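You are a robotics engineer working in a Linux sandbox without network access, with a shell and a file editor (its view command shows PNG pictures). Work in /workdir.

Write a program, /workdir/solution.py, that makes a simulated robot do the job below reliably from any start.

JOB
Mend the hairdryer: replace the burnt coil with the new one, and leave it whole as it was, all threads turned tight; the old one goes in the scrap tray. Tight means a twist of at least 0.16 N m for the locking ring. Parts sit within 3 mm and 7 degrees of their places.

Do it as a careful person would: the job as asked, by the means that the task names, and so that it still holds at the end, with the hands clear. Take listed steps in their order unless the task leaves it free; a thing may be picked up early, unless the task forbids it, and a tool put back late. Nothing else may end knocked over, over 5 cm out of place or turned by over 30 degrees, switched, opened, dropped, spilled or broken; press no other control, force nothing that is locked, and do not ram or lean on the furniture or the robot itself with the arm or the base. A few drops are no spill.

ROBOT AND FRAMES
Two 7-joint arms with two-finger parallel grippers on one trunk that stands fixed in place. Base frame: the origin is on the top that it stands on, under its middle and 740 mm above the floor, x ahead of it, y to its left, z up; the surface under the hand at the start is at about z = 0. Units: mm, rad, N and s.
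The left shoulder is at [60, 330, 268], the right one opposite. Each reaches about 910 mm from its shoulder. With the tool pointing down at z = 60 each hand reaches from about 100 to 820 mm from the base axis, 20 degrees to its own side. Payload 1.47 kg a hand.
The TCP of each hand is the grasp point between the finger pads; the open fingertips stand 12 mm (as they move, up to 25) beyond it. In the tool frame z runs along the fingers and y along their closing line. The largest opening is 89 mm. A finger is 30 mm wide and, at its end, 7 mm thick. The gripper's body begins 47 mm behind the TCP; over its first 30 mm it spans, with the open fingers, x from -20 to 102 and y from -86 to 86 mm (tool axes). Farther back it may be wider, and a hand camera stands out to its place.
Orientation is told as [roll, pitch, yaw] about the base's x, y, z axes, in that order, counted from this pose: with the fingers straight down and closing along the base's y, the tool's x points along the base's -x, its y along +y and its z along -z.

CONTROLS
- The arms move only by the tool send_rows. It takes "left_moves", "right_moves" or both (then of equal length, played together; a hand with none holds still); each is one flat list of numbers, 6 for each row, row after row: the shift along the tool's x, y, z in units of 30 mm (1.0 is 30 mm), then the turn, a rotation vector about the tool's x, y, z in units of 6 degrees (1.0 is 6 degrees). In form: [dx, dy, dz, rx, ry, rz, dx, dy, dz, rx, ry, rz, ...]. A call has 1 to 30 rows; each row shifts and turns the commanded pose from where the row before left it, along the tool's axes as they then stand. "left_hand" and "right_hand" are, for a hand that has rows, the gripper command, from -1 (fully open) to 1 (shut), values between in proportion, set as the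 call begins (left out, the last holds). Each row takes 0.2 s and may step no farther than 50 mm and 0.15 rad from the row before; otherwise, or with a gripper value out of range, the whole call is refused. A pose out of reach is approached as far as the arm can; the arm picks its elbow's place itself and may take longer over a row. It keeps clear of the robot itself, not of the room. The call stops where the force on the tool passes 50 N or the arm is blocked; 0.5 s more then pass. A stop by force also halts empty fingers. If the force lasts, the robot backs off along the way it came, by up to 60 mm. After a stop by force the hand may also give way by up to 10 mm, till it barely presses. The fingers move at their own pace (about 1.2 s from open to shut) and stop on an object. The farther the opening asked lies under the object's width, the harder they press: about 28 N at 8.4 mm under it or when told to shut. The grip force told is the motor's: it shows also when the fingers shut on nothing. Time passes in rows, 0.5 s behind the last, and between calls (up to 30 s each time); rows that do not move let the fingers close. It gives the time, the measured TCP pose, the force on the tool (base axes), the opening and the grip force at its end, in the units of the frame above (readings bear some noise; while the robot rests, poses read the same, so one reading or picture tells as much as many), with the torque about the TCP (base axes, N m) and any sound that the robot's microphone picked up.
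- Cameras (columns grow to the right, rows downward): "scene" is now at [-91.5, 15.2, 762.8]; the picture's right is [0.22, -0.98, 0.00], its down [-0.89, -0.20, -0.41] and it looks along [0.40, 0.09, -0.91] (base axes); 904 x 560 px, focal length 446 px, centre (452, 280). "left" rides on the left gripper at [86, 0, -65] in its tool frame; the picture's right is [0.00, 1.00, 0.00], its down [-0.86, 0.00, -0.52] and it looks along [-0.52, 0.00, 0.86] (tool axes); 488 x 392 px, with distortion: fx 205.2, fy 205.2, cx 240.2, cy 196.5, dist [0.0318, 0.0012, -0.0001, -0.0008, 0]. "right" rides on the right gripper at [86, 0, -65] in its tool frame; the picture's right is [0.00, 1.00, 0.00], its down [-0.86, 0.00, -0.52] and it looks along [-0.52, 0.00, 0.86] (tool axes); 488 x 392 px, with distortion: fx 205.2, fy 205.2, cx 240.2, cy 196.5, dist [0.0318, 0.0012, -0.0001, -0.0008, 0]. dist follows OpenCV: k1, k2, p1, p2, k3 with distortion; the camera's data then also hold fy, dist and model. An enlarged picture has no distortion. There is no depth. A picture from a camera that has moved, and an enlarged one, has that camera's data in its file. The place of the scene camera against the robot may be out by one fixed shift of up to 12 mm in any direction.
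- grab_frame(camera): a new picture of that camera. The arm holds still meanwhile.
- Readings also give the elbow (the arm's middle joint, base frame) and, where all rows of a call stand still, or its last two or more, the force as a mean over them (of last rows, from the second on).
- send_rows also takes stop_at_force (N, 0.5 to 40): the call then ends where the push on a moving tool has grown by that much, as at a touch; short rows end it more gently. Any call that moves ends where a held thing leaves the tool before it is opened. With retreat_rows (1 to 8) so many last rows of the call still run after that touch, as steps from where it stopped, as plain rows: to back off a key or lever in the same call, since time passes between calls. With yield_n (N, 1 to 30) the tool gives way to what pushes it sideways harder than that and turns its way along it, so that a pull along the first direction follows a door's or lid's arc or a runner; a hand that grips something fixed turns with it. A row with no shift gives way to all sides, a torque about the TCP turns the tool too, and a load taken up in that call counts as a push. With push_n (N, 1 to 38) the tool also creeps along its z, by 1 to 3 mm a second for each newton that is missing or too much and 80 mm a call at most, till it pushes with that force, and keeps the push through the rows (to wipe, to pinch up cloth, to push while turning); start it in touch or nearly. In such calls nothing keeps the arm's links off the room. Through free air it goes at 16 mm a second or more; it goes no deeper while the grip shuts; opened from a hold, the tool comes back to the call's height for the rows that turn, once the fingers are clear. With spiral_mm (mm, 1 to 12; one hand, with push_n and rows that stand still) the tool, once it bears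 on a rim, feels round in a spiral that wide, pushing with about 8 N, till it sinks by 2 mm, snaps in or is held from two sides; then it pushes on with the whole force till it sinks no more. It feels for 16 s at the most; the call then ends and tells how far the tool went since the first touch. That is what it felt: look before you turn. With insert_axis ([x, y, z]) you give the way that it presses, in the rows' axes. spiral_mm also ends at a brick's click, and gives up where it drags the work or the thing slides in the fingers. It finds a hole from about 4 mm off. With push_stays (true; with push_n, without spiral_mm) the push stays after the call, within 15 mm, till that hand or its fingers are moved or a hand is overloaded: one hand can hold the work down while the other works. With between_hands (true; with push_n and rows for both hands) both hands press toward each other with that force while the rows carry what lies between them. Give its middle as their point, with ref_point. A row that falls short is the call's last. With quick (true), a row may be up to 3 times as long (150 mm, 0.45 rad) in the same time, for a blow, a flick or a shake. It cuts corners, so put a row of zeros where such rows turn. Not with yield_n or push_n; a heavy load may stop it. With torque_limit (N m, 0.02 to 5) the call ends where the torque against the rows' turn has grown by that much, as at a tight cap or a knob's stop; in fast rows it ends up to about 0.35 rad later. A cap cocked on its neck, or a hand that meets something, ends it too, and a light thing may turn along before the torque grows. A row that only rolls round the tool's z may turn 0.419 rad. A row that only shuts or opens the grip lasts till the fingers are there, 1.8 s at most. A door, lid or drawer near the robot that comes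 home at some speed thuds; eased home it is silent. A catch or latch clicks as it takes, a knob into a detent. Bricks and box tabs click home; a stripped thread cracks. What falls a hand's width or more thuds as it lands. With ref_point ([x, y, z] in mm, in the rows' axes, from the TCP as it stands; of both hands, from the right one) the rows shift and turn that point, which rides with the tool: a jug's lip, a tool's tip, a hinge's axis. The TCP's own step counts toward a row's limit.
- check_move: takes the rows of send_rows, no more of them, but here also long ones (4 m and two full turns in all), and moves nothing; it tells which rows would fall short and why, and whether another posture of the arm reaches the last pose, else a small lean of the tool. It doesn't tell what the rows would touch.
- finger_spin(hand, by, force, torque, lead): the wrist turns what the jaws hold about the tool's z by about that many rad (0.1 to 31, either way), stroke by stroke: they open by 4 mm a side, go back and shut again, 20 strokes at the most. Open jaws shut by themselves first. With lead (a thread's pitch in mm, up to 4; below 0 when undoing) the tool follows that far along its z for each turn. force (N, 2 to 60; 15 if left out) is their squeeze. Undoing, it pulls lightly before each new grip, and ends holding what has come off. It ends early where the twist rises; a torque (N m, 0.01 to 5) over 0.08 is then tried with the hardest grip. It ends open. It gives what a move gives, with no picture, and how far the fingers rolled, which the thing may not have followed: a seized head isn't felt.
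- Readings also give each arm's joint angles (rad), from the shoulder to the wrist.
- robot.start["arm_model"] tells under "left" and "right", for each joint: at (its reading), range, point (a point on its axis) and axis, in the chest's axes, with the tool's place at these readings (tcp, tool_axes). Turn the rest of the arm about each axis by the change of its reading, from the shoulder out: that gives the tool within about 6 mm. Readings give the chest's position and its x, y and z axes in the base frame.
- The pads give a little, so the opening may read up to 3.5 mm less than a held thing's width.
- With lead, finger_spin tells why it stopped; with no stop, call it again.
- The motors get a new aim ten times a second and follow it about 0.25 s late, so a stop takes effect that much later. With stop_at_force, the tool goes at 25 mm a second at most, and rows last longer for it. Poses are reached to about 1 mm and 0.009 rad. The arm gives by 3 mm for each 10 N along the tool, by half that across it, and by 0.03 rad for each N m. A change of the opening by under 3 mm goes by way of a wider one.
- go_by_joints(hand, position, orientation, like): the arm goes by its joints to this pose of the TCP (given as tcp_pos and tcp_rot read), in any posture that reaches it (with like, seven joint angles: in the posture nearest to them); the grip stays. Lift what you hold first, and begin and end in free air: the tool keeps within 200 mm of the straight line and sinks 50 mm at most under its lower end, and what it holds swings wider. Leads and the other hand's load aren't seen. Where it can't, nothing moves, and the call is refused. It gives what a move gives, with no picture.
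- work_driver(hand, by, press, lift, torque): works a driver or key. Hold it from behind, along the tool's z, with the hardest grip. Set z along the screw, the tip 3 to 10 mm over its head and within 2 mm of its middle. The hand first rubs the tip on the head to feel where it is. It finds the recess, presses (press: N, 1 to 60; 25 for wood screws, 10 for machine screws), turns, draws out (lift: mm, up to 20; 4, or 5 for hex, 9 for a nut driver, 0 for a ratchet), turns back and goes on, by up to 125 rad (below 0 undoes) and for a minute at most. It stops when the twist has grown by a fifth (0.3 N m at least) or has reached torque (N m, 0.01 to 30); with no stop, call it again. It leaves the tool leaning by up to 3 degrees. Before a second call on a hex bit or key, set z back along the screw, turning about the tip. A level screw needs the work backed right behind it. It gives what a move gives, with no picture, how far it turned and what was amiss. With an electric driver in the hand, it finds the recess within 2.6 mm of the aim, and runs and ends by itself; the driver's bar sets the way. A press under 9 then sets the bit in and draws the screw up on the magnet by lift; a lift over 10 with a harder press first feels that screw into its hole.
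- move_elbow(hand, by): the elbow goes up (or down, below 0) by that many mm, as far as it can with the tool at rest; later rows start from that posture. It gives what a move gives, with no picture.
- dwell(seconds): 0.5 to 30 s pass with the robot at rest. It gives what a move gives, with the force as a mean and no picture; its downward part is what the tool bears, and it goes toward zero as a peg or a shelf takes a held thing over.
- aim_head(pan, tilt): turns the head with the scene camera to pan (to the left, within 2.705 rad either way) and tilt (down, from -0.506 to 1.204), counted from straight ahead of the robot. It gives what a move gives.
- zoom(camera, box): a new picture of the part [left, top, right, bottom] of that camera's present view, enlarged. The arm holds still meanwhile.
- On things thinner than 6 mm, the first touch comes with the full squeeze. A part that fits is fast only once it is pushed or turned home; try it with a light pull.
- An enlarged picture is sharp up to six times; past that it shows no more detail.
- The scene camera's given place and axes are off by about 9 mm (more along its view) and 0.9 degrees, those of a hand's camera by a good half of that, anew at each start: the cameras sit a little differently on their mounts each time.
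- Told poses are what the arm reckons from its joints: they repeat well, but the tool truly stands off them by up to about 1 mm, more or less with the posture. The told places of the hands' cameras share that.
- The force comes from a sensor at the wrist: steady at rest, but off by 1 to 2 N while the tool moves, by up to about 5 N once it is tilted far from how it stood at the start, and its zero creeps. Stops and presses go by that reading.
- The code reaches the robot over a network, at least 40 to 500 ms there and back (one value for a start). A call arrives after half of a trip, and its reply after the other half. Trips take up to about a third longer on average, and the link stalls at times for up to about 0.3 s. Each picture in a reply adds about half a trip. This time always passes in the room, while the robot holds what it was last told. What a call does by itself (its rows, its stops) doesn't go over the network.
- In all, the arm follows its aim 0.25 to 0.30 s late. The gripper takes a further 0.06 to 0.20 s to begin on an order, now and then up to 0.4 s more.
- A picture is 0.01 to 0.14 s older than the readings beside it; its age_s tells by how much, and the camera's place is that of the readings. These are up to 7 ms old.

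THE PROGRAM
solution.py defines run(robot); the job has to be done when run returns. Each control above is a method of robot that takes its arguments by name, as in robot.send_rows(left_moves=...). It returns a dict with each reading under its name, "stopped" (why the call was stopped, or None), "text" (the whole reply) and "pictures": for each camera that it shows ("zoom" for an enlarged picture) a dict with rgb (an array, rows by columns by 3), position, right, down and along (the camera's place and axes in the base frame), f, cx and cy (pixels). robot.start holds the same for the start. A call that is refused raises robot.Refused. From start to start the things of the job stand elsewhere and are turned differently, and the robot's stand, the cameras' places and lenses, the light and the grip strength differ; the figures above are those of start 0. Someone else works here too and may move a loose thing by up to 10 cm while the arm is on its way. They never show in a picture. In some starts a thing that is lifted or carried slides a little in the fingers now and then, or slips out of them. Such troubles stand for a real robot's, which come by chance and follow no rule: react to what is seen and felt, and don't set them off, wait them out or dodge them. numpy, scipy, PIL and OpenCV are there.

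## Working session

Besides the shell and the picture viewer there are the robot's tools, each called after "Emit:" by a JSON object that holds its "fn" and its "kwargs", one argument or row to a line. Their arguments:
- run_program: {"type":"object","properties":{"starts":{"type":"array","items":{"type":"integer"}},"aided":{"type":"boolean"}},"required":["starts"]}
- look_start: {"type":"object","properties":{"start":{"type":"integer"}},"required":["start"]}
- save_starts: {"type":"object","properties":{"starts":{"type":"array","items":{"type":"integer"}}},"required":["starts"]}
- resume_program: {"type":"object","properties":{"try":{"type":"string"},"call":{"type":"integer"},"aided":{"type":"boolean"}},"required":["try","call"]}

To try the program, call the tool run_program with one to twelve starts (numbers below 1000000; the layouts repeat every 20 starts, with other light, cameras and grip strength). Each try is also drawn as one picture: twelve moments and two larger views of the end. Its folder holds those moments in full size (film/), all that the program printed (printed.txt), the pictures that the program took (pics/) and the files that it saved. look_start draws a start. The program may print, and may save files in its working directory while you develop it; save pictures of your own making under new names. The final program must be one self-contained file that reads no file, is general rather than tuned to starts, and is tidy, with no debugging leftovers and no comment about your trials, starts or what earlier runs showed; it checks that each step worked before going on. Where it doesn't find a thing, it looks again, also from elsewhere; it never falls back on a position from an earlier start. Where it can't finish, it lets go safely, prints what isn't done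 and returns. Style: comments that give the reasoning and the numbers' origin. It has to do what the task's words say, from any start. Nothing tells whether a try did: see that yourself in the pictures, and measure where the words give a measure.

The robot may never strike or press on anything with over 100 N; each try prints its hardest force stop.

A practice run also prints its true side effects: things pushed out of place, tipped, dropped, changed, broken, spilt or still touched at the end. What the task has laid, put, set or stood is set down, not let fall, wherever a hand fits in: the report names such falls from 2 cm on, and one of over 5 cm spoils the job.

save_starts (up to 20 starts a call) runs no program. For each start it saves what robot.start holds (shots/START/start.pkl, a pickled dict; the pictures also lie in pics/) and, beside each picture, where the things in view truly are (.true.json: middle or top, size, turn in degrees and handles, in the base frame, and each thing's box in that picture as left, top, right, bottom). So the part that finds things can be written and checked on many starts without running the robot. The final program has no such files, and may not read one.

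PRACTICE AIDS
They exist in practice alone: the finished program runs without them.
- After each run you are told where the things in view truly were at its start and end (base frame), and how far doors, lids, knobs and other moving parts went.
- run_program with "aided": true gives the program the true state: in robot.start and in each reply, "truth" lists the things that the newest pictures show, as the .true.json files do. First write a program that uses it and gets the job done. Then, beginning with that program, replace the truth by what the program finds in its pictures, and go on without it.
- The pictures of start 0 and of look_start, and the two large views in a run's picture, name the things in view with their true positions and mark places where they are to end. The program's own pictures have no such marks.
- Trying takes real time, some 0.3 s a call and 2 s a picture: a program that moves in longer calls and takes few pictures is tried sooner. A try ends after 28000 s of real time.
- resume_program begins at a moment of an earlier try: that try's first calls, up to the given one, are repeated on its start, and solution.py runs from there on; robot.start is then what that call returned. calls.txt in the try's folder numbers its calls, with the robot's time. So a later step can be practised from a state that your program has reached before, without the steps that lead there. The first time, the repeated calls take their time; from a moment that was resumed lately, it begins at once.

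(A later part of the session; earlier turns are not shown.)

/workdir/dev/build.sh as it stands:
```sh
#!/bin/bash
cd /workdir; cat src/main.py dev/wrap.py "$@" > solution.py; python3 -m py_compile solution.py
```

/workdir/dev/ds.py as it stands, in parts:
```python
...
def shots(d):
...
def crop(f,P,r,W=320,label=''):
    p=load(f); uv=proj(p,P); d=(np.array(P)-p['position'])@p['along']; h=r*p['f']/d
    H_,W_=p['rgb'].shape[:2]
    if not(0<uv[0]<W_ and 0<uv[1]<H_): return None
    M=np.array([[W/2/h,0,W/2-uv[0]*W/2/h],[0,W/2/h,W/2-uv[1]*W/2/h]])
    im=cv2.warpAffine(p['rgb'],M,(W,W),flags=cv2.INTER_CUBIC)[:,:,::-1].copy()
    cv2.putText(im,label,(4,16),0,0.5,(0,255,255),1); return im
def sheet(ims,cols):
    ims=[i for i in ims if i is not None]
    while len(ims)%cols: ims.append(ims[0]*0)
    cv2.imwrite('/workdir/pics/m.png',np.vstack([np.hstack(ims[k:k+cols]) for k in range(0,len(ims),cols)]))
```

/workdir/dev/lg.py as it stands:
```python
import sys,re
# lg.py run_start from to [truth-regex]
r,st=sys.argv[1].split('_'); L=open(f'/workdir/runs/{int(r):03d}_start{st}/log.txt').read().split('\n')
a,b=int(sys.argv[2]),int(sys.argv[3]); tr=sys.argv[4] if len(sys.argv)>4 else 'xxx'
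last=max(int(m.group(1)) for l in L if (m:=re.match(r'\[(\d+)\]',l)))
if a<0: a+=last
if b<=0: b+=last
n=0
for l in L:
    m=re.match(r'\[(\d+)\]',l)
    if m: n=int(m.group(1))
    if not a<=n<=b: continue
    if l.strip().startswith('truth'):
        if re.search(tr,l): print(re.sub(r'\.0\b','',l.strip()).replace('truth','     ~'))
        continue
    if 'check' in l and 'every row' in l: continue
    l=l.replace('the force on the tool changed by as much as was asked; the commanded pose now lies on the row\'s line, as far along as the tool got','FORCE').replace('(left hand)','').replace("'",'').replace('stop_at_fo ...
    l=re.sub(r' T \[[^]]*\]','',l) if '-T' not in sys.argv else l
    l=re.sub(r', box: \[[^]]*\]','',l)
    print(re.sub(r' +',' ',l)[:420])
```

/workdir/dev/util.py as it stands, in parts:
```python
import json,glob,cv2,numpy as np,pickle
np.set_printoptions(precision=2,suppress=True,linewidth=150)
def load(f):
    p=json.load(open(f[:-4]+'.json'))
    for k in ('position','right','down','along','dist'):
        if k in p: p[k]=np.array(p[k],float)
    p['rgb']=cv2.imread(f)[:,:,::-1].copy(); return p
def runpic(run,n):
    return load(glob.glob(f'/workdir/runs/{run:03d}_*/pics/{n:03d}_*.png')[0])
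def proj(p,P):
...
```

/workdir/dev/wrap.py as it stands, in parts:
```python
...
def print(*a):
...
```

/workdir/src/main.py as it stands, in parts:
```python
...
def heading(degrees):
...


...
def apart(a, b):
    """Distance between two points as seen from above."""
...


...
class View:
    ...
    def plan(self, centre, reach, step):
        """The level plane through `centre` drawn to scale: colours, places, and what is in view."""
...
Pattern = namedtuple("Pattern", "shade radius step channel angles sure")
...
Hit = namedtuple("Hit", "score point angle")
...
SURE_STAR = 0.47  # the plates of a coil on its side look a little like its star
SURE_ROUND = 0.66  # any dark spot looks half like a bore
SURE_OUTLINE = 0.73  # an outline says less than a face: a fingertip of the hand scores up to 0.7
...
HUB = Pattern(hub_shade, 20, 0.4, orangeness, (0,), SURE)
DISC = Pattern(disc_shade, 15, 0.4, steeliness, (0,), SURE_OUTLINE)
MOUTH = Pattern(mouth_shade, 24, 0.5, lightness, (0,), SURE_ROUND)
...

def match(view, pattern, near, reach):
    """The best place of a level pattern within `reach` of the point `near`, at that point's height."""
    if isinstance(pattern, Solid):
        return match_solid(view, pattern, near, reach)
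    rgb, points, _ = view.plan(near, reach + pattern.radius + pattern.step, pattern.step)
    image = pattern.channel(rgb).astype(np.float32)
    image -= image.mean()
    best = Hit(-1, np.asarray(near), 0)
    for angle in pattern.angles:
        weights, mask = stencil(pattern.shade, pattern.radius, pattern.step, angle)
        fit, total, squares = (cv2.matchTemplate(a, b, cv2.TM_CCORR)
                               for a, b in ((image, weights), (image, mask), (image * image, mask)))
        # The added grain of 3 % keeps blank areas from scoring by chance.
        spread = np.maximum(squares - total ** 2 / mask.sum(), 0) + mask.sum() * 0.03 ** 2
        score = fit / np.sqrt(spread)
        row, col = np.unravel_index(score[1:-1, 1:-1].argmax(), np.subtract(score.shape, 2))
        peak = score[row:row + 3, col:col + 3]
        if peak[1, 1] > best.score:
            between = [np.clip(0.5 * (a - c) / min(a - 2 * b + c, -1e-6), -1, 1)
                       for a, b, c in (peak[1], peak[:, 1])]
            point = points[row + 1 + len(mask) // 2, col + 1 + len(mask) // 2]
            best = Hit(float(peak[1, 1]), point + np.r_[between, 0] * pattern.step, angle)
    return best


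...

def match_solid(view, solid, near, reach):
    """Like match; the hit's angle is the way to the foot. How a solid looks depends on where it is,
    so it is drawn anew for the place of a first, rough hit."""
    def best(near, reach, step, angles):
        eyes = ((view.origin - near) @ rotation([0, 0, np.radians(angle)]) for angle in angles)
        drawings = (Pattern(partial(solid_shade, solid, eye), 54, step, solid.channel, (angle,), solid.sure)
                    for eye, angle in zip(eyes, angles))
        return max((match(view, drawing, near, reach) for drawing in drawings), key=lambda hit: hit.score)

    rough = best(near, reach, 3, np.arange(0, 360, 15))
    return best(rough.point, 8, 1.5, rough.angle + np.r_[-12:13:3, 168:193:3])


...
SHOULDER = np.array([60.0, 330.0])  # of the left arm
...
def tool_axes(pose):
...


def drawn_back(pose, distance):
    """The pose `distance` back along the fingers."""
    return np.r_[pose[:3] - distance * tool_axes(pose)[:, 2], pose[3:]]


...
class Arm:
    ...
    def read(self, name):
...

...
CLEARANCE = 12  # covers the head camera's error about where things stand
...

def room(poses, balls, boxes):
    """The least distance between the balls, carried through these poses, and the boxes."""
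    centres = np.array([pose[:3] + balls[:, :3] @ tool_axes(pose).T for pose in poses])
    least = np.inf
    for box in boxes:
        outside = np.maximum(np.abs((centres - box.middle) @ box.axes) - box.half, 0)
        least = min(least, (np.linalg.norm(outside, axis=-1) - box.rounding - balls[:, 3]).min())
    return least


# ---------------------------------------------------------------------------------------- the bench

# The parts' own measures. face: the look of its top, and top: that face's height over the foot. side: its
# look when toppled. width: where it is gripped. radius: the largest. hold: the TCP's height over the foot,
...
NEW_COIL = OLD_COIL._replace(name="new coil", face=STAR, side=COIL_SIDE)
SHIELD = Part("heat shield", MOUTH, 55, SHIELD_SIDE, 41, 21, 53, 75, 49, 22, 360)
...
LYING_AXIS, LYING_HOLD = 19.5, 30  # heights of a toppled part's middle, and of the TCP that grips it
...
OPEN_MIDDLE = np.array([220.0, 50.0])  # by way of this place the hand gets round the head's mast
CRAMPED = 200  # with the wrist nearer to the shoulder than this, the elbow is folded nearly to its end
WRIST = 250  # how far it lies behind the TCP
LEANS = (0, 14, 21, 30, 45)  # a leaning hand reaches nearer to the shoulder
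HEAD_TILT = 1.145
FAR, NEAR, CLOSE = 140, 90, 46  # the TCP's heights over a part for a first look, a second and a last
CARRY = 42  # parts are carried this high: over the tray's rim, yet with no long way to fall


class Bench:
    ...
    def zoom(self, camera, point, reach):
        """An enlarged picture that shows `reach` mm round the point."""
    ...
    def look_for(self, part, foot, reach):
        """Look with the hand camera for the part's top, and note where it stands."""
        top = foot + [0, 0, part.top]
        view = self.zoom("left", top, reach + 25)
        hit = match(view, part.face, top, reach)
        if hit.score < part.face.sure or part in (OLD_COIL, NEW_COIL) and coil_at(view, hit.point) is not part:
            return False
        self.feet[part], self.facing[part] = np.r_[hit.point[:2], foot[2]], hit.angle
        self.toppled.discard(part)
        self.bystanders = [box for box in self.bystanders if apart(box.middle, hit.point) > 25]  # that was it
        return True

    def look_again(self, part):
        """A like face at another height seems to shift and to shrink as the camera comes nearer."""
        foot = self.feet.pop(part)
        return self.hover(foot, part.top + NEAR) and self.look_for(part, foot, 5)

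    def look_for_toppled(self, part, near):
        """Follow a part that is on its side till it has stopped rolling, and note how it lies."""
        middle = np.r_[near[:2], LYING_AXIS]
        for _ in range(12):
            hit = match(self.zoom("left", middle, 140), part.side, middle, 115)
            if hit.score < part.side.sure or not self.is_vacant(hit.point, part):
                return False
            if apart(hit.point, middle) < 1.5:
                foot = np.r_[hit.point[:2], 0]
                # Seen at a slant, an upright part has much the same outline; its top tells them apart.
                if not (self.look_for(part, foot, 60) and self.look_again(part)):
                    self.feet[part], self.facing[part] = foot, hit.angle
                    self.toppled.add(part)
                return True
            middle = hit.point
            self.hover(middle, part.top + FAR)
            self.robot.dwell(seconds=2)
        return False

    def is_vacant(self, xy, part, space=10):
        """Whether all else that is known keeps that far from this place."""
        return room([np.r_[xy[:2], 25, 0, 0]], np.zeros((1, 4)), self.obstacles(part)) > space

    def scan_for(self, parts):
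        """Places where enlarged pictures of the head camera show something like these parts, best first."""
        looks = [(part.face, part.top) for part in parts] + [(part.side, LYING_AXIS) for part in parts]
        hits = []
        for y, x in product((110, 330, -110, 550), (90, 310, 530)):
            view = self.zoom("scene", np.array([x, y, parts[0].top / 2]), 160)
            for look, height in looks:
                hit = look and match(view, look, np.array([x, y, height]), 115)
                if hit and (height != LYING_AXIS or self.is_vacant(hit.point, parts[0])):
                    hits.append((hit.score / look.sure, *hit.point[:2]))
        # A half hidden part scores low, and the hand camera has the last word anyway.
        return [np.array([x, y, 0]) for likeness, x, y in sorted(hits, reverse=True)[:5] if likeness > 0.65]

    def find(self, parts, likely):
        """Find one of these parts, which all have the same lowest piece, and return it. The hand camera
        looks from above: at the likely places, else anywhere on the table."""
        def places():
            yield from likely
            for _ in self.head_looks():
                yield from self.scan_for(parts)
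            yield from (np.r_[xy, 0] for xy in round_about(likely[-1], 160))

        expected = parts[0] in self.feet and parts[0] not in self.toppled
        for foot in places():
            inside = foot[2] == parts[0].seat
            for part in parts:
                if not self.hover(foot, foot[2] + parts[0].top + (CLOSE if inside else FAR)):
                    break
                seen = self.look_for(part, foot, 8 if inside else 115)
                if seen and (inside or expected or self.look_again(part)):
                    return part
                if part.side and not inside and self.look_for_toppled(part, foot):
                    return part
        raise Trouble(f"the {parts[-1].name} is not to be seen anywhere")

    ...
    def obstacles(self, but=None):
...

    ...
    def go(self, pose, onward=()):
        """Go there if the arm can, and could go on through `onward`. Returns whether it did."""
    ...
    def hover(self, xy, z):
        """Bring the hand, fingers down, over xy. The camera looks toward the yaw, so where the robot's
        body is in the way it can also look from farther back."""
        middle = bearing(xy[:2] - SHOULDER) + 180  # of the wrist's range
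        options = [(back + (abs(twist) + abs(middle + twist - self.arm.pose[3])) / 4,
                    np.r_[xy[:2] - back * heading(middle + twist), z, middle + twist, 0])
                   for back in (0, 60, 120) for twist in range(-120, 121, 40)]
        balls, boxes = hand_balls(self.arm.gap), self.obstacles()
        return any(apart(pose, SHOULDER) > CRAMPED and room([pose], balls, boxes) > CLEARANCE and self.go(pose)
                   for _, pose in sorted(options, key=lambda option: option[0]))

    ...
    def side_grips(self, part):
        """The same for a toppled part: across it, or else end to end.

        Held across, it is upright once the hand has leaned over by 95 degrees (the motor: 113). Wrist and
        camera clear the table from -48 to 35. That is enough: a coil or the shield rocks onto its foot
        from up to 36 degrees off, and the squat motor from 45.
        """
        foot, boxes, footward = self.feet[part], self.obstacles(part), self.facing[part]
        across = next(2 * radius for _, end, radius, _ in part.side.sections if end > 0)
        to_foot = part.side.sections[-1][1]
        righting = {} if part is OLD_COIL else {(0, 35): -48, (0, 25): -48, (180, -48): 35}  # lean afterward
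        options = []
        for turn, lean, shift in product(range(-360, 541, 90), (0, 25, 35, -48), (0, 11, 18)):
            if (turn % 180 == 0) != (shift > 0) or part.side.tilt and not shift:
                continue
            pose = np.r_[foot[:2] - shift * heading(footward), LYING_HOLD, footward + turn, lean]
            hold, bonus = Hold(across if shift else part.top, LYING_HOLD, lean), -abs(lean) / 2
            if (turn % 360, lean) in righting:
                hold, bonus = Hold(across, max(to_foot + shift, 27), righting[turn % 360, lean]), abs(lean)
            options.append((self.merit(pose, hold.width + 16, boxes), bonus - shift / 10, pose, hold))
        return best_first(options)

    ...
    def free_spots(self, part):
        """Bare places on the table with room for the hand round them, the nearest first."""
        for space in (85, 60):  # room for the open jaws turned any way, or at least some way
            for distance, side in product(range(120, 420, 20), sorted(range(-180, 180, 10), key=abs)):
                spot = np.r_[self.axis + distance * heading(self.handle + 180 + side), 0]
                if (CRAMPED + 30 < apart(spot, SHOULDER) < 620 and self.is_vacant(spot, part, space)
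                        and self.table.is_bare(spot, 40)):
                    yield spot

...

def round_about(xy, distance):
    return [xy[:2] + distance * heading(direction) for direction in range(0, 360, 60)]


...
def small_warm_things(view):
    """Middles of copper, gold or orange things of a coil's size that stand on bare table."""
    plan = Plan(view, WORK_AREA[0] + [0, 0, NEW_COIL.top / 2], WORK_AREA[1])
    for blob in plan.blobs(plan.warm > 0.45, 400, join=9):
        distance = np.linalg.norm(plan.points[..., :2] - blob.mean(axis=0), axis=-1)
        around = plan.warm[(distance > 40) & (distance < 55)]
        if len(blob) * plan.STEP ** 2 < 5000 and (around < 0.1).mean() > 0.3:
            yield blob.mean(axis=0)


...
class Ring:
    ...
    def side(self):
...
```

```bash
cd /workdir && python3 dev/lg.py 43_64 346 470 | grep -v "scan_for\|match other\|check \|zoom \|hover/go" | sed 's/ F \[[^]]*\]//' | cut -c1-170 | head -150
```

```text
 match SHIELD_SIDE 0.93 [296.38 336.44 19.5 ] 63
 match MOUTH 0.28 [273.11 333.91 55. ] 0
[349] line_up_toppled/approach/go n=25 t=581.8 [267.7 279.9 76.5] [ -0.3 48.2 -117.4] gap 65.3 0.1 
[351] fit/line_up_toppled/set_gap n=1 {g: -0.28} t=583.0 [268.3 280. 77. ] [ -0.2 48.1 -117.4] gap 57.1 0.1 
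[352] fit/take n=1 t=583.8 [270.4 285.6 72.4] [ -0.2 48.1 -117.3] gap 57.1 0.1 
[353] fit/take n=13 {saf: 5} t=587.0 [291.8 326.2 29.7] [ 0. 47.7 -116.7] gap 57.1 0.0 
[354] fit/take/set_gap n=1 {g: 0.33} t=588.1 [291.8 326.1 29.8] [ 0. 47.7 -116.7] gap 40.8 22.4 
[356] fit/take n=10 {saf: 12} t=590.7 [291.5 326.8 75. ] [ -0.1 48.1 -116.9] gap 40.8 22.5 
[358] put/approach/go n=26 t=596.6 [302.9 347.5 78. ] [ 0.2 -35. -87.2] gap 40.8 22.6 
[360] fit/put/lower n=15 {saf: 4} t=600.1 [302.8 346.3 41.6] [ 0.2 -35. -87.2] gap 40.3 22.2 STOP stopped in row 14 : FORCE 
[361] fit/put/set_gap n=1 {g: -0.46} t=601.2 [302.7 346.3 41.5] [ 0.2 -35. -87.2] gap 64.8 0.1 
[362] fit/put n=5 t=602.8 [302.9 347.1 101.5] [ -0.1 0. -86.9] gap 64.8 0.1 
 match MOUTH 0.85 [302.46 341.66 55. ] 0
 match MOUTH 0.86 [302.45 341.69 55. ] 0
[369] fit/line_up/set_gap n=1 {g: -0.46} t=608.8 [302.3 341.8 145.2] [ 0.3 -0.1 -177.4] gap 64.8 0.1 
[371] line_up/approach/go n=2 t=609.9 [302.2 341.9 101.8] [ -0.1 0. -177.3] gap 64.8 0.2 
 match MOUTH 0.93 [302.45 341.62 55. ] 0
[374] fit/take n=1 t=610.8 [302.6 342.3 92.6] [ -0.2 0. -177.3] gap 64.8 0.1 
[375] fit/take n=9 {saf: 5} t=613.2 [302.6 341.5 53.4] [ -0.1 0.1 -177.3] gap 64.8 0.0 
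[376] fit/take/set_gap n=1 {g: 0.33} t=614.5 [302.6 341.6 53.4] [ 0.3 -0.1 -177.3] gap 40.3 23.2 
[377] fit/take n=5 {saf: 12} t=616.1 [302.1 341.9 75.4] [ 0.3 0. -177.3] gap 40.3 22.8 
[379] put/approach/go n=19 t=620.5 [349.3 172.6 177.3] [ 0.1 -0.2 -122.1] gap 40.3 22.9 
[381] fit/put/lower n=27 {saf: 4} t=626.7 [350. 173.1 102.2] [ 0.1 -0.2 -122.1] gap 40.3 23.7 STOP stopped in row 27 : FORCE 
[382] fit/put/set_gap n=1 {g: -0.46} t=628.1 [350. 173.1 102.1] [ 0.1 -0.2 -122.1] gap 64.3 0.0 
[383] fit/put n=4 t=629.5 [349. 173.3 150. ] [ 0. 0.3 -122.1] gap 64.3 0.1 
 match MOUTH 0.75 [349.86 172.05 104. ] 0
 match DISC 0.45 [350.48 166.07 30. ] 0
 match MOTOR_SIDE 0.84 [258.42 192.17 19.5 ] 279
 match DISC 0.35 [254. 186.89 30. ] 0
[391] line_up_toppled/approach/go n=10 t=636.6 [256.2 202.4 100.2] [ 0.1 0. 98.8] gap 64.3 0.1 
[393] fit/line_up_toppled/set_gap n=1 {g: -0.28} t=637.9 [256.2 202.5 100.4] [ 0. 0.1 98.8] gap 56.4 0.2 
[394] fit/take n=1 t=638.6 [256.6 203.5 92.2] [ 0.1 0. 98.8] gap 56.4 0.1 
[395] fit/take n=13 {saf: 5} t=641.8 [257.4 203. 29.3] [ 0. 0. 99.3] gap 56.4 0.1 
[396] fit/take/set_gap n=1 {g: 0.33} t=643.2 [257.4 202.9 29.4] [ 0. 0. 99.3] gap 40.1 23.3 
[397] fit/take n=5 {saf: 12} t=644.7 [257. 203. 54.3] [ 0. 0. 98.8] gap 40.1 22.9 
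[399] put/approach/go n=12 t=647.8 [302.3 347.5 56.7] [ 0.1 -0.1 64.1] gap 40.1 22.5 
[401] fit/put/lower n=11 {saf: 4} t=650.8 [302.7 346.2 29.6] [ 0. -0.1 64.1] gap 40.1 22.5 STOP stopped in row 11 : FORCE 
[402] fit/put/set_gap n=1 {g: -0.46} t=652.2 [302.7 346.2 29.5] [ 0. -0.1 64.1] gap 64.8 0.0 
[403] fit/put n=4 t=653.5 [302.3 346.7 75.5] [-0.2 -0.1 64.2] gap 64.8 0.0 
 match DISC 0.47 [298.16 331.63 30. ] 0
 match MOTOR_SIDE 0.88 [298.25 336.64 19.5 ] 246
[410] fit/find/look_for_toppled n=0 {seconds: 2} t=660.3 [298.3 336.7 170.2] [ -0.3 -0.1 101.8] gap 64.8 0.0 
 match MOTOR_SIDE 0.85 [299.7 336.57 19.5 ] 246
 match DISC 0.36 [292.79 333.86 30. ] 0
[414] line_up_toppled/approach/go n=12 t=664.0 [325.2 393.7 76. ] [ 0. 48.1 65.7] gap 64.8 0.0 
[416] fit/line_up_toppled/set_gap n=1 {g: -0.28} t=665.2 [325.2 393.7 76.2] [ 0. 48. 65.7] gap 56.9 0.0 
[417] fit/take n=1 t=666.0 [323.5 388.8 71.7] [ 0.1 48. 66.1] gap 56.9 0.0 
[418] fit/take n=13 {saf: 5} t=669.2 [304. 346.4 29.3] [ 0.1 48.1 66.3] gap 56.9 0.0 
[419] fit/take/set_gap n=1 {g: 0.33} t=670.5 [304. 346.3 29.4] [ 0.1 48.1 66.3] gap 40.3 22.0 
[421] fit/take n=5 {saf: 12} t=672.2 [303.5 346.3 53.9] [ 0.1 48. 65.7] gap 40.3 22.2 
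[423] put/approach/go n=25 t=677.8 [303.1 347.5 57.2] [ 0.2 -34.9 65.9] gap 40.3 22.1 
[425] fit/put/lower n=12 {saf: 4} t=680.9 [303.6 346.7 28.3] [ -0.3 -35. 66.2] gap 40.3 21.9 STOP stopped in row 12 : FORCE 
[426] fit/put/set_gap n=1 {g: -0.46} t=682.3 [303.6 346.7 28.3] [ -0.3 -35. 66.2] gap 65.3 0.1 
[427] fit/put n=5 t=683.8 [301.9 346.8 76.6] [ 0.1 -0.3 65.9] gap 65.3 0.0 
 match DISC 0.95 [303.56 343.54 30. ] 0
 match DISC 0.83 [303.72 343.31 30. ] 0
[434] fit/line_up/set_gap n=1 {g: -0.08} t=690.1 [303.6 343.1 119.5] [ 0.1 0.1 143.2] gap 48.0 0.0 
[436] line_up/approach/go n=8 t=692.4 [303.9 342.7 76.2] [ -0.1 -0.1 -177. ] gap 48.0 0.0 
 match DISC 0.80 [303.3 344.81 30. ] 0
[439] fit/take n=1 t=693.3 [303.4 344.9 68.3] [ -0.1 0. -177.1] gap 48.0 0.0 
[440] fit/take n=7 {saf: 5} t=695.3 [303.3 344.6 34.3] [ -0.1 -0.1 -177.1] gap 48.0 0.0 
[441] fit/take/set_gap n=1 {g: 0.71} t=696.7 [303.3 344.5 34.2] [ -0.1 0. -176.6] gap 24.0 22.8 
[442] fit/take n=4 {saf: 12} t=698.0 [303.1 344.8 54.1] [ -0.1 0. -176.6] gap 24.0 22.9 
[444] put/approach/go n=16 t=701.9 [350. 173. 161.1] [ 0.2 -0.1 -141.9] gap 24.0 22.4 
[446] fit/put/lower n=11 {saf: 4} t=704.8 [350.1 172. 133.9] [ 0.2 -0.1 -141.9] gap 24.0 22.9 STOP stopped in row 11 : FORCE 
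[447] fit/put/set_gap n=1 {g: -0.08} t=706.0 [350. 172. 133.9] [ 0.2 -0.1 -141.9] gap 47.5 0.1 
[448] fit/put n=3 t=707.1 [350. 172.1 175.5] [ 0. 0.3 -141.4] gap 47.5 0.0 
 match DISC 0.70 [350.36 172.14 130. ] 0
PRINT Once more: the motor does not stand as it was put.
 match HUB 0.23 [354.38 169.99 145. ] 0
 match DISC 0.75 [350.57 171.49 130. ] 0
 match HUB 0.35 [398.77 180.36 15. ] 0
 match HUB 0.65 [554. 265.28 15. ] 0
 match HUB 0.78 [553.35 264.22 15. ] 0
[465] recover/square_up/set_gap n=1 {g: -0.46} t=717.3 [553.5 265.2 104.9] [ -0.2 -0.1 172.4] gap 64.8 0.0 
[467] square_up/approach/go n=13 t=720.6 [348.9 173.2 176.3] [ -0.2 0.3 106.4] gap 64.8 0.0 
[469] recover/square_up n=27 {saf: 5} t=726.8 [349.3 172.6 99.2] [ -0.1 0.3 106.5] gap 64.8 0.0 STOP stopped in row 27 : FORCE 
```

```bash
cd /workdir && python3 dev/lg.py 43_64 470 520 "shell|ring" | grep -v "scan_for\|match other\|check \|hover/go" | cut -c1-200 | head -70
```

```text
[472] zoom find/look_for/zoom {left}
     ~ rear shell [418, 271, 39] [54, 54, 78] yaw -133 tilt 0 [0, 78]
     ~ locking ring [418, 271, 9] [62, 62, 17] yaw -128 tilt 0 [0, 17]
 match HUB 0.64 [554.07 265.44 15. ] 0
[473] fit/line_up/set_gap n=1 {g: -0.39} t=731.2 [552.8 264.6 154.5] [ 0.2 -0.2 132.4] F [-0.1, -0.5, 0.4] gap 61.7 0.1 
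[475] line_up/approach/go n=10 t=734.0 [554. 265.4 60.5] [ -0.2 -0.2 172.5] F [-0.1, -0.6, 0.2] gap 61.7 0.0 
[477] zoom line_up/look_for/zoom {left}
     ~ rear shell [418, 271, 39] [54, 54, 78] yaw -133 tilt 0 [0, 78]
     ~ locking ring [418, 271, 9] [62, 62, 17] yaw -128 tilt 0 [0, 17]
 match HUB 0.78 [553.36 265.31 15. ] 0
[478] fit/take n=1 t=734.9 [553.1 265.4 53. ] [ -0.2 -0.2 172.5] F [0.1, -0.6, 0.1] gap 61.7 0.0 
[479] fit/take n=6 {saf: 5} t=736.7 [553.6 265.9 24.8] [ -0.2 0.2 172.5] F [0.0, -0.6, 0.3] gap 61.7 0.0 
[480] fit/take/set_gap n=1 {g: 0.39} t=738.1 [553.5 265.8 24.8] [ -0.2 0.2 172.5] F [0.1, -0.5, 0.5] gap 36.5 21.8 
[481] fit/take n=4 {saf: 12} t=739.4 [553.3 265.5 44.9] [ -0.2 0.3 172.5] F [0.2, -0.5, 0.2] gap 36.5 22.2 
[483] put/approach/go n=20 t=744.1 [351. 171.3 178.5] [ 0. -0.4 172.6] F [-0.1, -0.2, 0.1] gap 36.5 21.6 
[485] fit/put/lower n=9 {saf: 4} t=746.5 [350.9 171.4 151.8] [ 0.1 0.1 172.6] F [-0.3, -0.3, 0.6] gap 36.5 21.2 
[486] fit/put/set_gap n=1 {g: -0.39} t=747.8 [350.9 171.4 151.8] [ 0.1 0.2 172.6] F [-0.1, -0.6, 0.2] gap 61.7 0.0 
[487] fit/put n=3 t=749.0 [350.7 171.8 190.7] [ 0.1 0.2 172.6] F [-0.4, -0.3, 0.2] gap 61.7 0.0 
[488] zoom fit/look_for/zoom {left}
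     ~ rear shell [418, 271, 39] [54, 54, 78] yaw -133 tilt 0 [0, 78]
     ~ locking ring [418, 271, 9] [62, 62, 17] yaw -128 tilt 0 [0, 17]
 match HUB 0.70 [350.76 171.15 145. ] 0
[491] zoom find/look_for/zoom {left}
     ~ rear shell [418, 271, 39] [54, 54, 78] yaw -133 tilt 0 [0, 78]
     ~ locking ring [418, 271, 9] [62, 62, 17] yaw -128 tilt 0 [0, 17]
 match GRILLE 0.84 [417.38 270.84 78. ] 0
[492] fit/line_up/set_gap n=1 {g: -0.66} t=752.2 [417.4 273.2 217.7] [ -0.2 -0.1 171.3] F [-0.1, -0.5, 0.1] gap 73.7 0.1 
[494] line_up/approach/go n=6 t=754.1 [416.7 270.8 123.9] [ -0.1 0.1 -174.4] F [0.0, -0.6, 0.1] gap 73.7 0.1 
[496] zoom line_up/look_for/zoom {left}
     ~ rear shell [418, 271, 39] [54, 54, 78] yaw -133 tilt 0 [0, 78]
     ~ locking ring [418, 271, 9] [62, 62, 17] yaw -128 tilt 0 [0, 17]
 match GRILLE 0.86 [417.02 270.96 78. ] 0
[497] fit/take n=1 t=755.0 [417.2 270.3 116.3] [ -0.1 0.3 -174.4] F [0.0, -0.5, 0.3] gap 73.7 0.2 
[498] fit/take n=11 {saf: 5} t=757.8 [416.7 270.1 65. ] [ 0.2 -0.3 -174.4] F [0.0, -0.4, 0.2] gap 73.7 0.1 
[499] fit/take/set_gap n=1 {g: 0.12} t=759.2 [417.1 270.5 65.2] [ 0.3 0. -174.4] F [-0.2, -0.3, 0.5] gap 48.7 22.3 
[500] fit/take n=8 {saf: 12} t=761.3 [417.6 270.7 102.5] [ 0.3 0. -174.4] F [0.1, -0.6, -0.2] gap 48.7 22.8 
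[502] put/approach/go n=14 t=765.0 [348.7 172.1 253.5] [ -0.2 0.2 -174.4] F [0.1, -0.6, 0.1] gap 38.9 0.1 STOP stopped in row 14 : the held thing left the tool; the commanded pose is now the measured 
PRINT Once more: the rear shell slipped from the fingers.
[505] zoom find/look_for/zoom {left}
     ~ rear shell [455, 326, 28] [54, 54, 78] yaw 169 tilt 87 [-4, 60]
     ~ locking ring [443, 301, 30] [62, 62, 17] yaw 151 tilt 90 [-6, 66]
 match GRILLE 0.18 [356.54 167.41 153. ] 0
[508] zoom find/look_for/zoom {left}
     ~ rear shell [455, 326, 28] [54, 54, 78] yaw 169 tilt 87 [-4, 60]
     ~ locking ring [443, 301, 30] [62, 62, 17] yaw 151 tilt 90 [-6, 66]
 match GRILLE 0.20 [256.35 286.96 78. ] 0
[511] zoom find/look_for/zoom {left}
     ~ rear shell [455, 326, 28] [54, 54, 78] yaw 169 tilt 87 [-4, 60]
     ~ locking ring [443, 301, 30] [62, 62, 17] yaw 151 tilt 90 [-6, 66]
 match GRILLE 0.24 [328.27 159.67 78. ] 0
[513] head_looks/travel/go n=13 t=773.5 [370.8 400.2 350.1] [ -0.3 -0.2 -135.1] F [-0.1, -0.6, 0.5] gap 38.9 0.2 
[514] find/places/head_looks n=0 {pan: 0.22, tilt: 1.15} t=774.9 [371. 400. 350.2] [ -0.3 -0.2 -135.2] F [-0.1, -0.6, 0.5] gap 38.9 0.1 
[515] grab_frame places/head_looks/picture {scene}
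     ~ rear shell [455, 326, 28] [54, 54, 78] yaw 169 tilt 87 [-4, 60]
     ~ locking ring [443, 301, 30] [62, 62, 17] yaw 151 tilt 90 [-6, 66]
     ~ rear shell [455, 326, 28] [54, 54, 78] yaw 169 tilt 87 [-4, 60]
     ~ locking ring [443, 301, 30] [62, 62, 17] yaw 151 tilt 90 [-6, 66]
 match GRILLE 0.19 [64.95 9.38 78. ] 0
     ~ rear shell [455, 326, 28] [54, 54, 78] yaw 169 tilt 87 [-4, 60]
     ~ locking ring [443, 301, 30] [62, 62, 17] yaw 151 tilt 90 [-6, 66]
 match GRILLE 0.20 [365.49 176.07 78. ] 0
     ~ rear shell [455, 326, 28] [54, 54, 78] yaw 169 tilt 87 [-4, 60]
     ~ locking ring [443, 301, 30] [62, 62, 17] yaw 151 tilt 90 [-6, 66]
 match GRILLE 0.15 [505.91 20.83 78. ] 0
     ~ rear shell [455, 326, 28] [54, 54, 78] yaw 169 tilt 87 [-4, 60]
     ~ locking ring [443, 301, 30] [62, 62, 17] yaw 151 tilt 90 [-6, 66]
 match GRILLE 0.17 [-16.16 267.11 78. ] 0
     ~ rear shell [455, 326, 28] [54, 54, 78] yaw 169 tilt 87 [-4, 60]
     ~ locking ring [443, 301, 30] [62, 62, 17] yaw 151 tilt 90 [-6, 66]
 match GRILLE 0.16 [362.87 410.4 78. ] 0
```

```bash
cd /workdir && python3 dev/lg.py 43_64 209 280 "shield" | grep "~\|^\[2[0-9]*\] .*t=" | grep -v hover | cut -c1-150 | uniq | head -60; ls runs/043_start64/pics | tail -5; python3 - <<'EOF'
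exec(open('/workdir/dev/ds.py').read())
ims=[]
for s in shots('043_start64'):
    T=s['truth']
    if s['f'] and 'rear shell' in T and T['rear shell'][2]>30:
        im=crop(s['f'],T['rear shell'][0],70,300,f"{s['n']} {s['cam']}")
        if im is not None: ims.append(im)
print(len(ims)); sheet(ims[:20],5)
EOF
```

```text
     ~ heat shield [334, 281, 21] [41, 41, 55] yaw -176 tilt 90 [-1, 42]
[213] line_up_toppled/approach/go n=18 t=453.0 [329.7 321.7 76.6] [ 0.1 48. 92.8] F [-0.1, -0.2, 0.5] gap 60.0 0.0 
[215] fit/line_up_toppled/set_gap n=1 {g: -0.28} t=454.4 [329.6 321.7 76.6] [ 0.1 47.9 92.8] F [-0.4, -0.1, 0.4] gap 57.1 0.1 
[216] fit/take n=1 t=455.1 [329.9 316.1 71.7] [ 0.2 47.9 93.2] F [-0.3, -0.4, 0.8] gap 57.1 0.0 
[217] fit/take n=13 {saf: 5} t=458.3 [332.8 269.4 30. ] [ 0.1 47.9 93.2] F [-0.3, 0.0, 0.5] gap 57.1 0.1 
[218] fit/take/set_gap n=1 {g: 0.33} t=459.9 [333. 270.4 30. ] [ 0.1 47.9 93.2] F [-0.4, -0.1, 0.7] gap 40.8 23.1 
[220] fit/take n=9 {saf: 12} t=462.3 [332.7 270.4 74.3] [ 0.1 47.9 93.2] F [-0.4, -0.3, 0.4] gap 40.8 22.5 
[222] put/approach/go n=11 t=465.2 [302.6 347.2 77.4] [ 0. 48.2 124.1] F [-0.5, -0.2, 0.4] gap 40.8 22.4 
[224] fit/put/lower n=18 {saf: 4} t=469.5 [303.6 347.4 29.9] [ 0. 48.1 124.1] F [-0.4, 0.2, 1.6] gap 40.8 22.7 STOP stopped in row 18 : FORCE 
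[225] fit/put/set_gap n=1 {g: -0.46} t=470.9 [303.6 347.4 29.9] [ 0. 48.1 124.1] F [-0.6, -0.4, 0.3] gap 64.8 0.1 
[226] fit/put n=7 t=472.8 [302.7 346. 101.5] [ -0.1 0.1 123.6] F [-0.4, -0.6, -0.3] gap 64.8 0.1 
     ~ heat shield [295, 355, 21] [41, 41, 55] yaw -146 tilt 90 [-3, 44]
[233] fit/find/look_for_toppled n=0 {seconds: 2} t=479.1 [293.7 355. 195.1] [ -0.2 -0.2 146.4] F [-0.2, -0.4, 0.3] gap 64.8 0.1 
     ~ heat shield [295, 355, 21] [41, 41, 55] yaw -146 tilt 90 [-3, 44]
[237] line_up_toppled/approach/go n=27 t=485.8 [328. 301.4 76.2] [ 0. 48. -57.1] F [-0.2, -0.3, 0.1] gap 64.8 0.1 
[239] fit/line_up_toppled/set_gap n=1 {g: -0.28} t=486.8 [327.9 301.3 76.2] [ 0. 47.9 -57.1] F [-0.4, -0.5, 0.0] gap 56.9 0.1 
[240] fit/take n=1 t=487.6 [325.2 307.1 71.1] [ -0.1 47.9 -57.1] F [-0.4, -0.2, 0.2] gap 56.9 0.1 
[241] fit/take n=13 {saf: 5} t=490.8 [299.3 346. 29.5] [ 0. 48. -57.1] F [-0.5, -0.4, 0.2] gap 56.9 0.0 
[242] fit/take/set_gap n=1 {g: 0.33} t=492.1 [299.9 345.6 29.7] [ 0. 47.9 -57.1] F [-0.4, -0.5, 0.2] gap 29.5 0.1 
[243] fit/take/set_gap n=1 {g: -0.28} t=493.3 [299.9 345.6 29.7] [ 0. 47.9 -57.1] F [-0.2, -0.6, 0.1] gap 56.9 0.1 
[244] fit/take n=5 t=494.9 [324.6 306.1 71.7] [ 0. 47.9 -57.1] F [-0.6, -0.6, 0.1] gap 56.9 0.1 
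     ~ heat shield [326, 433, 21] [41, 41, 55] yaw 89 tilt 90 [-8, 49]
[276] recover/find/look_for_toppled n=0 {seconds: 2} t=515.3 [325.9 432.7 195.1] [ -0.1 -0.1 -158.7] F [-0.2, -0.6, 0.3] gap 56.9 0.0 
     ~ heat shield [326, 433, 21] [41, 41, 55] yaw 89 tilt 90 [-8, 49]
833_zoom.png
836_zoom.json
836_zoom.png
839_zoom.json
839_zoom.png
19
```

View /workdir/pics/m.png

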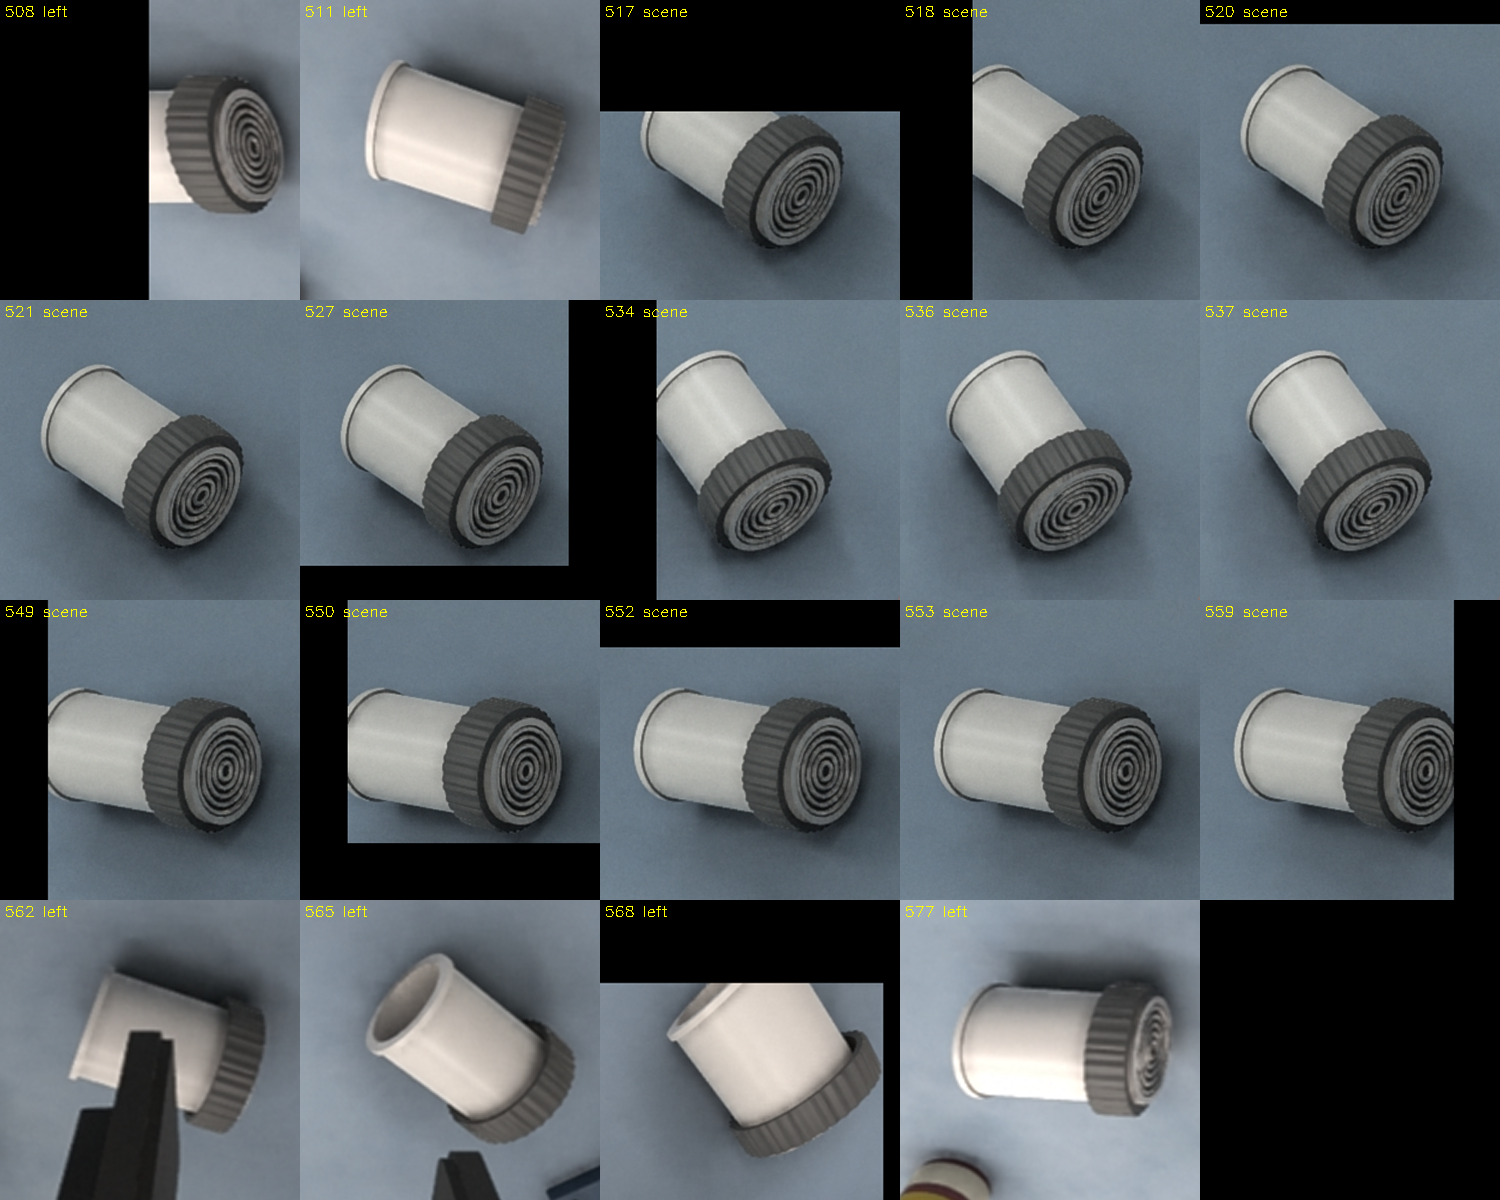

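```bash
cd /workdir && for d in runs/0[2-4]*; do if ! grep -q "^TEST drop\|TEST" $d/log.txt 2>/dev/null; then p=$(grep -h "Once more\|Stopped\|slipped" $d/printed.txt | tr '\n' '|' | cut -c1-230); [ -n "$p" ] && echo "$(basename $d) $p"; fi; done; ls -d runs/0[2-4]* | cut -d_ -f1 | uniq -c | tr '\n' ' '
```

```text
022_start0 the new coil slipped from the fingers|
023_start1 Once more: the jaws did not get hold of the new coil.|Once more: the jaws did not get hold of the new coil.|Once more: the jaws did not get hold of the new coil.|Once more: the jaws did not get hold of the new coil.|Stopped: the n
023_start13 Stopped: the burnt coil is not to be seen standing anywhere.|
023_start14 Stopped: the burnt coil is not to be seen standing anywhere.|
023_start17 Stopped: the new coil is not to be seen standing anywhere.|
026_start0 Stopped: the new coil is out of reach.|
026_start20 Stopped: the new coil is out of reach.|
027_start24 Once more: the new coil slipped from the fingers.|Stopped: the new coil is not to be seen standing anywhere.|
027_start30 Stopped: there is no place in reach for the new coil.|
027_start33 Once more: the jaws did not get hold of the new coil.|
028_start0 Once more: the burnt coil slipped from the fingers.|
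028_start30 Once more: the burnt coil slipped from the fingers.|Stopped: the arm finds no way.|
028_start37 Once more: the burnt coil slipped from the fingers.|Stopped: the burnt coil is not to be seen standing anywhere.|
028_start40 Once more: the burnt coil slipped from the fingers.|Stopped: the burnt coil is not to be seen standing anywhere.|
032_start2 Once more: the motor stack slipped from the fingers.|
032_start37 Once more: the motor stack slipped from the fingers.|Stopped: the motor stack is not to be seen anywhere.|
032_start40 Once more: the motor stack does not stand as it was put.|
038_start37 Once more: the burnt coil slipped from the fingers.|
038_start40 Once more: the new coil is no longer where it was.|Once more: the new coil caught on its way up.|
038_start53 Once more: the new coil is no longer where it was.|
039_start64 Once more: the rear shell caught on its way up.|Once more: the motor stack slipped from the fingers.|Stopped: the motor stack is not to be seen anywhere.|
      4 runs/020       8 runs/021      12 runs/022       8 runs/023       4 runs/024       1 runs/025      11 runs/026      12 runs/027      12 runs/028       4 runs/029       5 runs/030       6 runs/031      10 runs/032       1 runs/033       1 runs/034       1 runs/035       1 runs/036       4 runs/037      12 runs/038      11 runs/039       4 runs/040       1 runs/041       1 runs/042       1 runs/043 
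```

```bash
cd /workdir && cat > /tmp/ed.py <<'EOF'
exec(open('dev/ed.py').read())
rep('''def match(view, pattern, near, reach):
    """The best place of a level pattern within `reach` of the point `near`, at that point's height."""
    if isinstance(pattern, Solid):
        return match_solid(view, pattern, near, reach)
    rgb, points, _ = view.plan(near, reach + pattern.radius + pattern.step, pattern.step)
    image = pattern.channel(rgb).astype(np.float32)
    image -= image.mean()
''','''def match(view, pattern, near, reach, taken=()):
    """The best place of a level pattern within `reach` of the point `near`, at that point's height.
    Places in or close by the boxes `taken` do not count."""
    if isinstance(pattern, Solid):
        return match_solid(view, pattern, near, reach, taken)
    rgb, points, _ = view.plan(near, reach + pattern.radius + pattern.step, pattern.step)
    image = pattern.channel(rgb).astype(np.float32)
    image -= image.mean()
    rim = int(np.ceil(pattern.radius / pattern.step))
    points = points[rim:-rim, rim:-rim]
    free = distance(points, taken) > 10
''')
rep('''        score = fit / np.sqrt(spread)
''','''        score = free * fit / np.sqrt(spread)
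''')
rep('''            point = points[row + 1 + len(mask) // 2, col + 1 + len(mask) // 2]
            best = Hit(float(peak[1, 1]), point + np.r_[between, 0] * pattern.step, angle)
''','''            best = Hit(float(peak[1, 1]), points[row + 1, col + 1] + np.r_[between, 0] * pattern.step, angle)
''')
rep('def match_solid(view, solid, near, reach):','def match_solid(view, solid, near, reach, taken):')
rep('''        return max((match(view, drawing, near, reach) for drawing in drawings), key=lambda hit: hit.score)''',
'''        return max((match(view, drawn, near, reach, taken) for drawn in drawings), key=lambda hit: hit.score)''')
cut('''def room(poses, balls, boxes):''','''

# ---------------------------------------------------------------------------------------- the bench''','''def distance(points, boxes):
    """How far each point is from the nearest box."""
    least = np.full(points.shape[:-1], np.inf)
    for box in boxes:
        outside = np.maximum(np.abs((points - box.middle) @ box.axes) - box.half, 0)
        least = np.minimum(least, np.linalg.norm(outside, axis=-1) - box.rounding)
    return least


def room(poses, balls, boxes):
    """The least distance between the balls, carried through these poses, and the boxes."""
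    centres = np.array([pose[:3] + balls[:, :3] @ tool_axes(pose).T for pose in poses])
    return (distance(centres, boxes) - balls[:, 3]).min()
''')
rep('''        distance = np.linalg.norm(plan.points[..., :2] - blob.mean(axis=0), axis=-1)
        around = plan.warm[(distance > 40) & (distance < 55)]''','''        radius = np.linalg.norm(plan.points[..., :2] - blob.mean(axis=0), axis=-1)
        around = plan.warm[(radius > 40) & (radius < 55)]''')
rep('''def drawn_back(pose, distance):
    """The pose `distance` back along the fingers."""
    return np.r_[pose[:3] - distance * tool_axes(pose)[:, 2], pose[3:]]''','''def drawn_back(pose, length):
    """The pose that far back along the fingers."""
    return np.r_[pose[:3] - length * tool_axes(pose)[:, 2], pose[3:]]''')
rep('''def round_about(xy, distance):
    return [xy[:2] + distance * heading''','''def round_about(xy, radius):
    return [xy[:2] + radius * heading''')
rep('''            for distance, side in product(range(120, 420, 20), sorted(range(-180, 180, 10), key=abs)):
                spot = np.r_[self.axis + distance * heading(self.handle + 180 + side), 0]''','''            for radius, side in product(range(120, 420, 20), sorted(range(-180, 180, 10), key=abs)):
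                spot = np.r_[self.axis + radius * heading(self.handle + 180 + side), 0]''')
rep('''DISC = Pattern(disc_shade, 15, 0.4, steeliness, (0,), SURE_OUTLINE)''','''DISC = Pattern(disc_shade, 15, 0.4, steeliness, (0,), SURE_ROUND)''')
rep('''SURE_ROUND = 0.66  # any dark spot looks half like a bore''','''SURE_ROUND = 0.6  # any dark spot looks half like a bore, and any light one half like a disc''')
rep('''        self.bystanders = [box for box in self.bystanders if apart(box.middle, hit.point) > 25]  # that was it
''','''        if part is NEW_COIL:  # the head camera may have taken it for something else
            self.bystanders = [box for box in self.bystanders if apart(box.middle, hit.point) > 25]
''')
rep('''        return self.hover(foot, part.top + NEAR) and self.look_for(part, foot, 5)''','''        return self.is_vacant(foot, part, 10) and self.hover(foot, part.top + NEAR) and self.look_for(part, foot, 5)''')
cut('''    def look_for_toppled(self, part, near):''','''    def find(self, parts, likely):''','''    def look_for_toppled(self, part, near):
        """Follow a part that is on its side till it has stopped rolling, and note how it lies.
        The first look is from high up, where the fingers hide nothing and all is seen at much one slant."""
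        middle = np.r_[near[:2], LYING_AXIS]
        if part not in self.toppled:
            self.hover(middle, HIGH)
        for _ in range(12):
            hit = match(self.zoom("left", middle, 150), part.side, middle, 125, self.obstacles(part))
            if hit.score < part.side.sure:
                return False
            if apart(hit.point, middle) < 1.5:
                foot = np.r_[hit.point[:2], 0]
                # Seen at a slant, an upright part has much the same outline; its top tells them apart.
                if not (self.look_for(part, foot, 60) and self.look_again(part)):
                    self.feet[part], self.facing[part] = foot, hit.angle
                    self.toppled.add(part)
                return True
            middle = hit.point
            self.hover(middle, part.top + FAR)
            self.robot.dwell(seconds=2)
        return False

    def is_vacant(self, xy, part, space):
        """Whether all else that is known keeps that far from this place."""
        return distance(np.r_[xy[:2], 25], self.obstacles(part)) > space

    def scan_for(self, parts):
        """Places where enlarged pictures of the head camera show something like these parts, best first."""
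        looks = [(part.face, part.top, ()) for part in parts]
        looks += [(part.side, LYING_AXIS, self.obstacles(part)) for part in parts if part.side]
        hits = []
        for y, x in product((110, 330, -110, 550), (90, 310, 530)):
            view = self.zoom("scene", np.array([x, y, parts[0].top / 2]), 160)
            for look, height, taken in looks:
                hit = match(view, look, np.array([x, y, height]), 115, taken)
                hits.append((hit.score / look.sure, *hit.point[:2]))
        # A half hidden part scores low, and the hand camera has the last word anyway.
        return [np.array([x, y, 0]) for likeness, x, y in sorted(hits, reverse=True)[:5] if likeness > 0.65]

''')
rep('''FAR, NEAR, CLOSE = 140, 90, 46  # the TCP's heights over a part for a first look, a second and a last
''','''FAR, NEAR, CLOSE = 140, 90, 46  # the TCP's heights over a part for a first look, a second and a last
HIGH = 280  # and over the table for a wide view
''')
rep('''CRAMPED = 200  # with the wrist nearer to the shoulder than this, the elbow is folded nearly to its end
''','''CRAMPED = 200  # with the wrist nearer to the shoulder than this, the elbow is folded nearly to its end
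STRETCHED = 680  # and beyond this it is straight
''')
rep('''        return any(apart(pose, SHOULDER) > CRAMPED and room([pose], balls, boxes) > CLEARANCE and self.go(pose)
                   for _, pose in sorted(options, key=lambda option: option[0]))''','''        return any(CRAMPED < apart(pose, SHOULDER) < STRETCHED and room([pose], balls, boxes) > CLEARANCE
                   and self.go(pose) for _, pose in sorted(options, key=lambda option: option[0]))''')
rep('''        for turn, lean, shift in product(range(-360, 541, 90), (0, 25, 35, -48), (0, 11, 18)):
            if (turn % 180 == 0) != (shift > 0) or part.side.tilt and not shift:
                continue
''','''        ways = self.facing[part] + np.array([0, 180] if part is SHIELD else [0])  # either end of a tube will do
        for footward, turn, lean, shift in product(ways, range(-540, 541, 90), (0, 25, 35, -48), (0, 11, 18)):
            if (turn % 180 == 0) != (shift > 0) or part.side.tilt and not shift:
                continue
''')
rep('''        foot, boxes, footward = self.feet[part], self.obstacles(part), self.facing[part]
''','''        foot, boxes = self.feet[part], self.obstacles(part)
''')
save()
EOF
python3 /tmp/ed.py; awk 'length>115{print FILENAME": "FNR}' src/main.py; grep -n "distance" src/main.py; bash dev/build.sh dev/t10.py
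```

```text
src/main.py: 693
239:    free = distance(points, taken) > 10
462:def distance(points, boxes):
472:    """The least distance between the balls, carried through these poses, and the boxes."""
474:    return (distance(centres, boxes) - balls[:, 3]).min()
719:        return distance(np.r_[xy[:2], 25], self.obstacles(part)) > space
```

```bash
cd /workdir && cat > /tmp/ed.py <<'EOF'
exec(open('dev/ed.py').read())
rep('''        return self.is_vacant(foot, part, 10) and self.hover(foot, part.top + NEAR) and self.look_for(part, foot, 5)''','''        return (self.is_vacant(foot, part, 10) and self.hover(foot, part.top + NEAR)
                and self.look_for(part, foot, 5))''')
save()
EOF
python3 /tmp/ed.py; bash dev/build.sh dev/t10.py; cat > dev/cl.sh <<'EOF'
#!/bin/bash
# compact log: cl.sh RUN_START from to
cd /workdir; python3 dev/lg.py $1 $2 $3 $4 | grep -v "scan_for\|match other\|check \|zoom \|grab_frame\|head_looks" | sed 's/ F \[[^]]*\]//; s/ stopped in row.*//' | cut -c1-150
EOF
```

```text
(no output)
```

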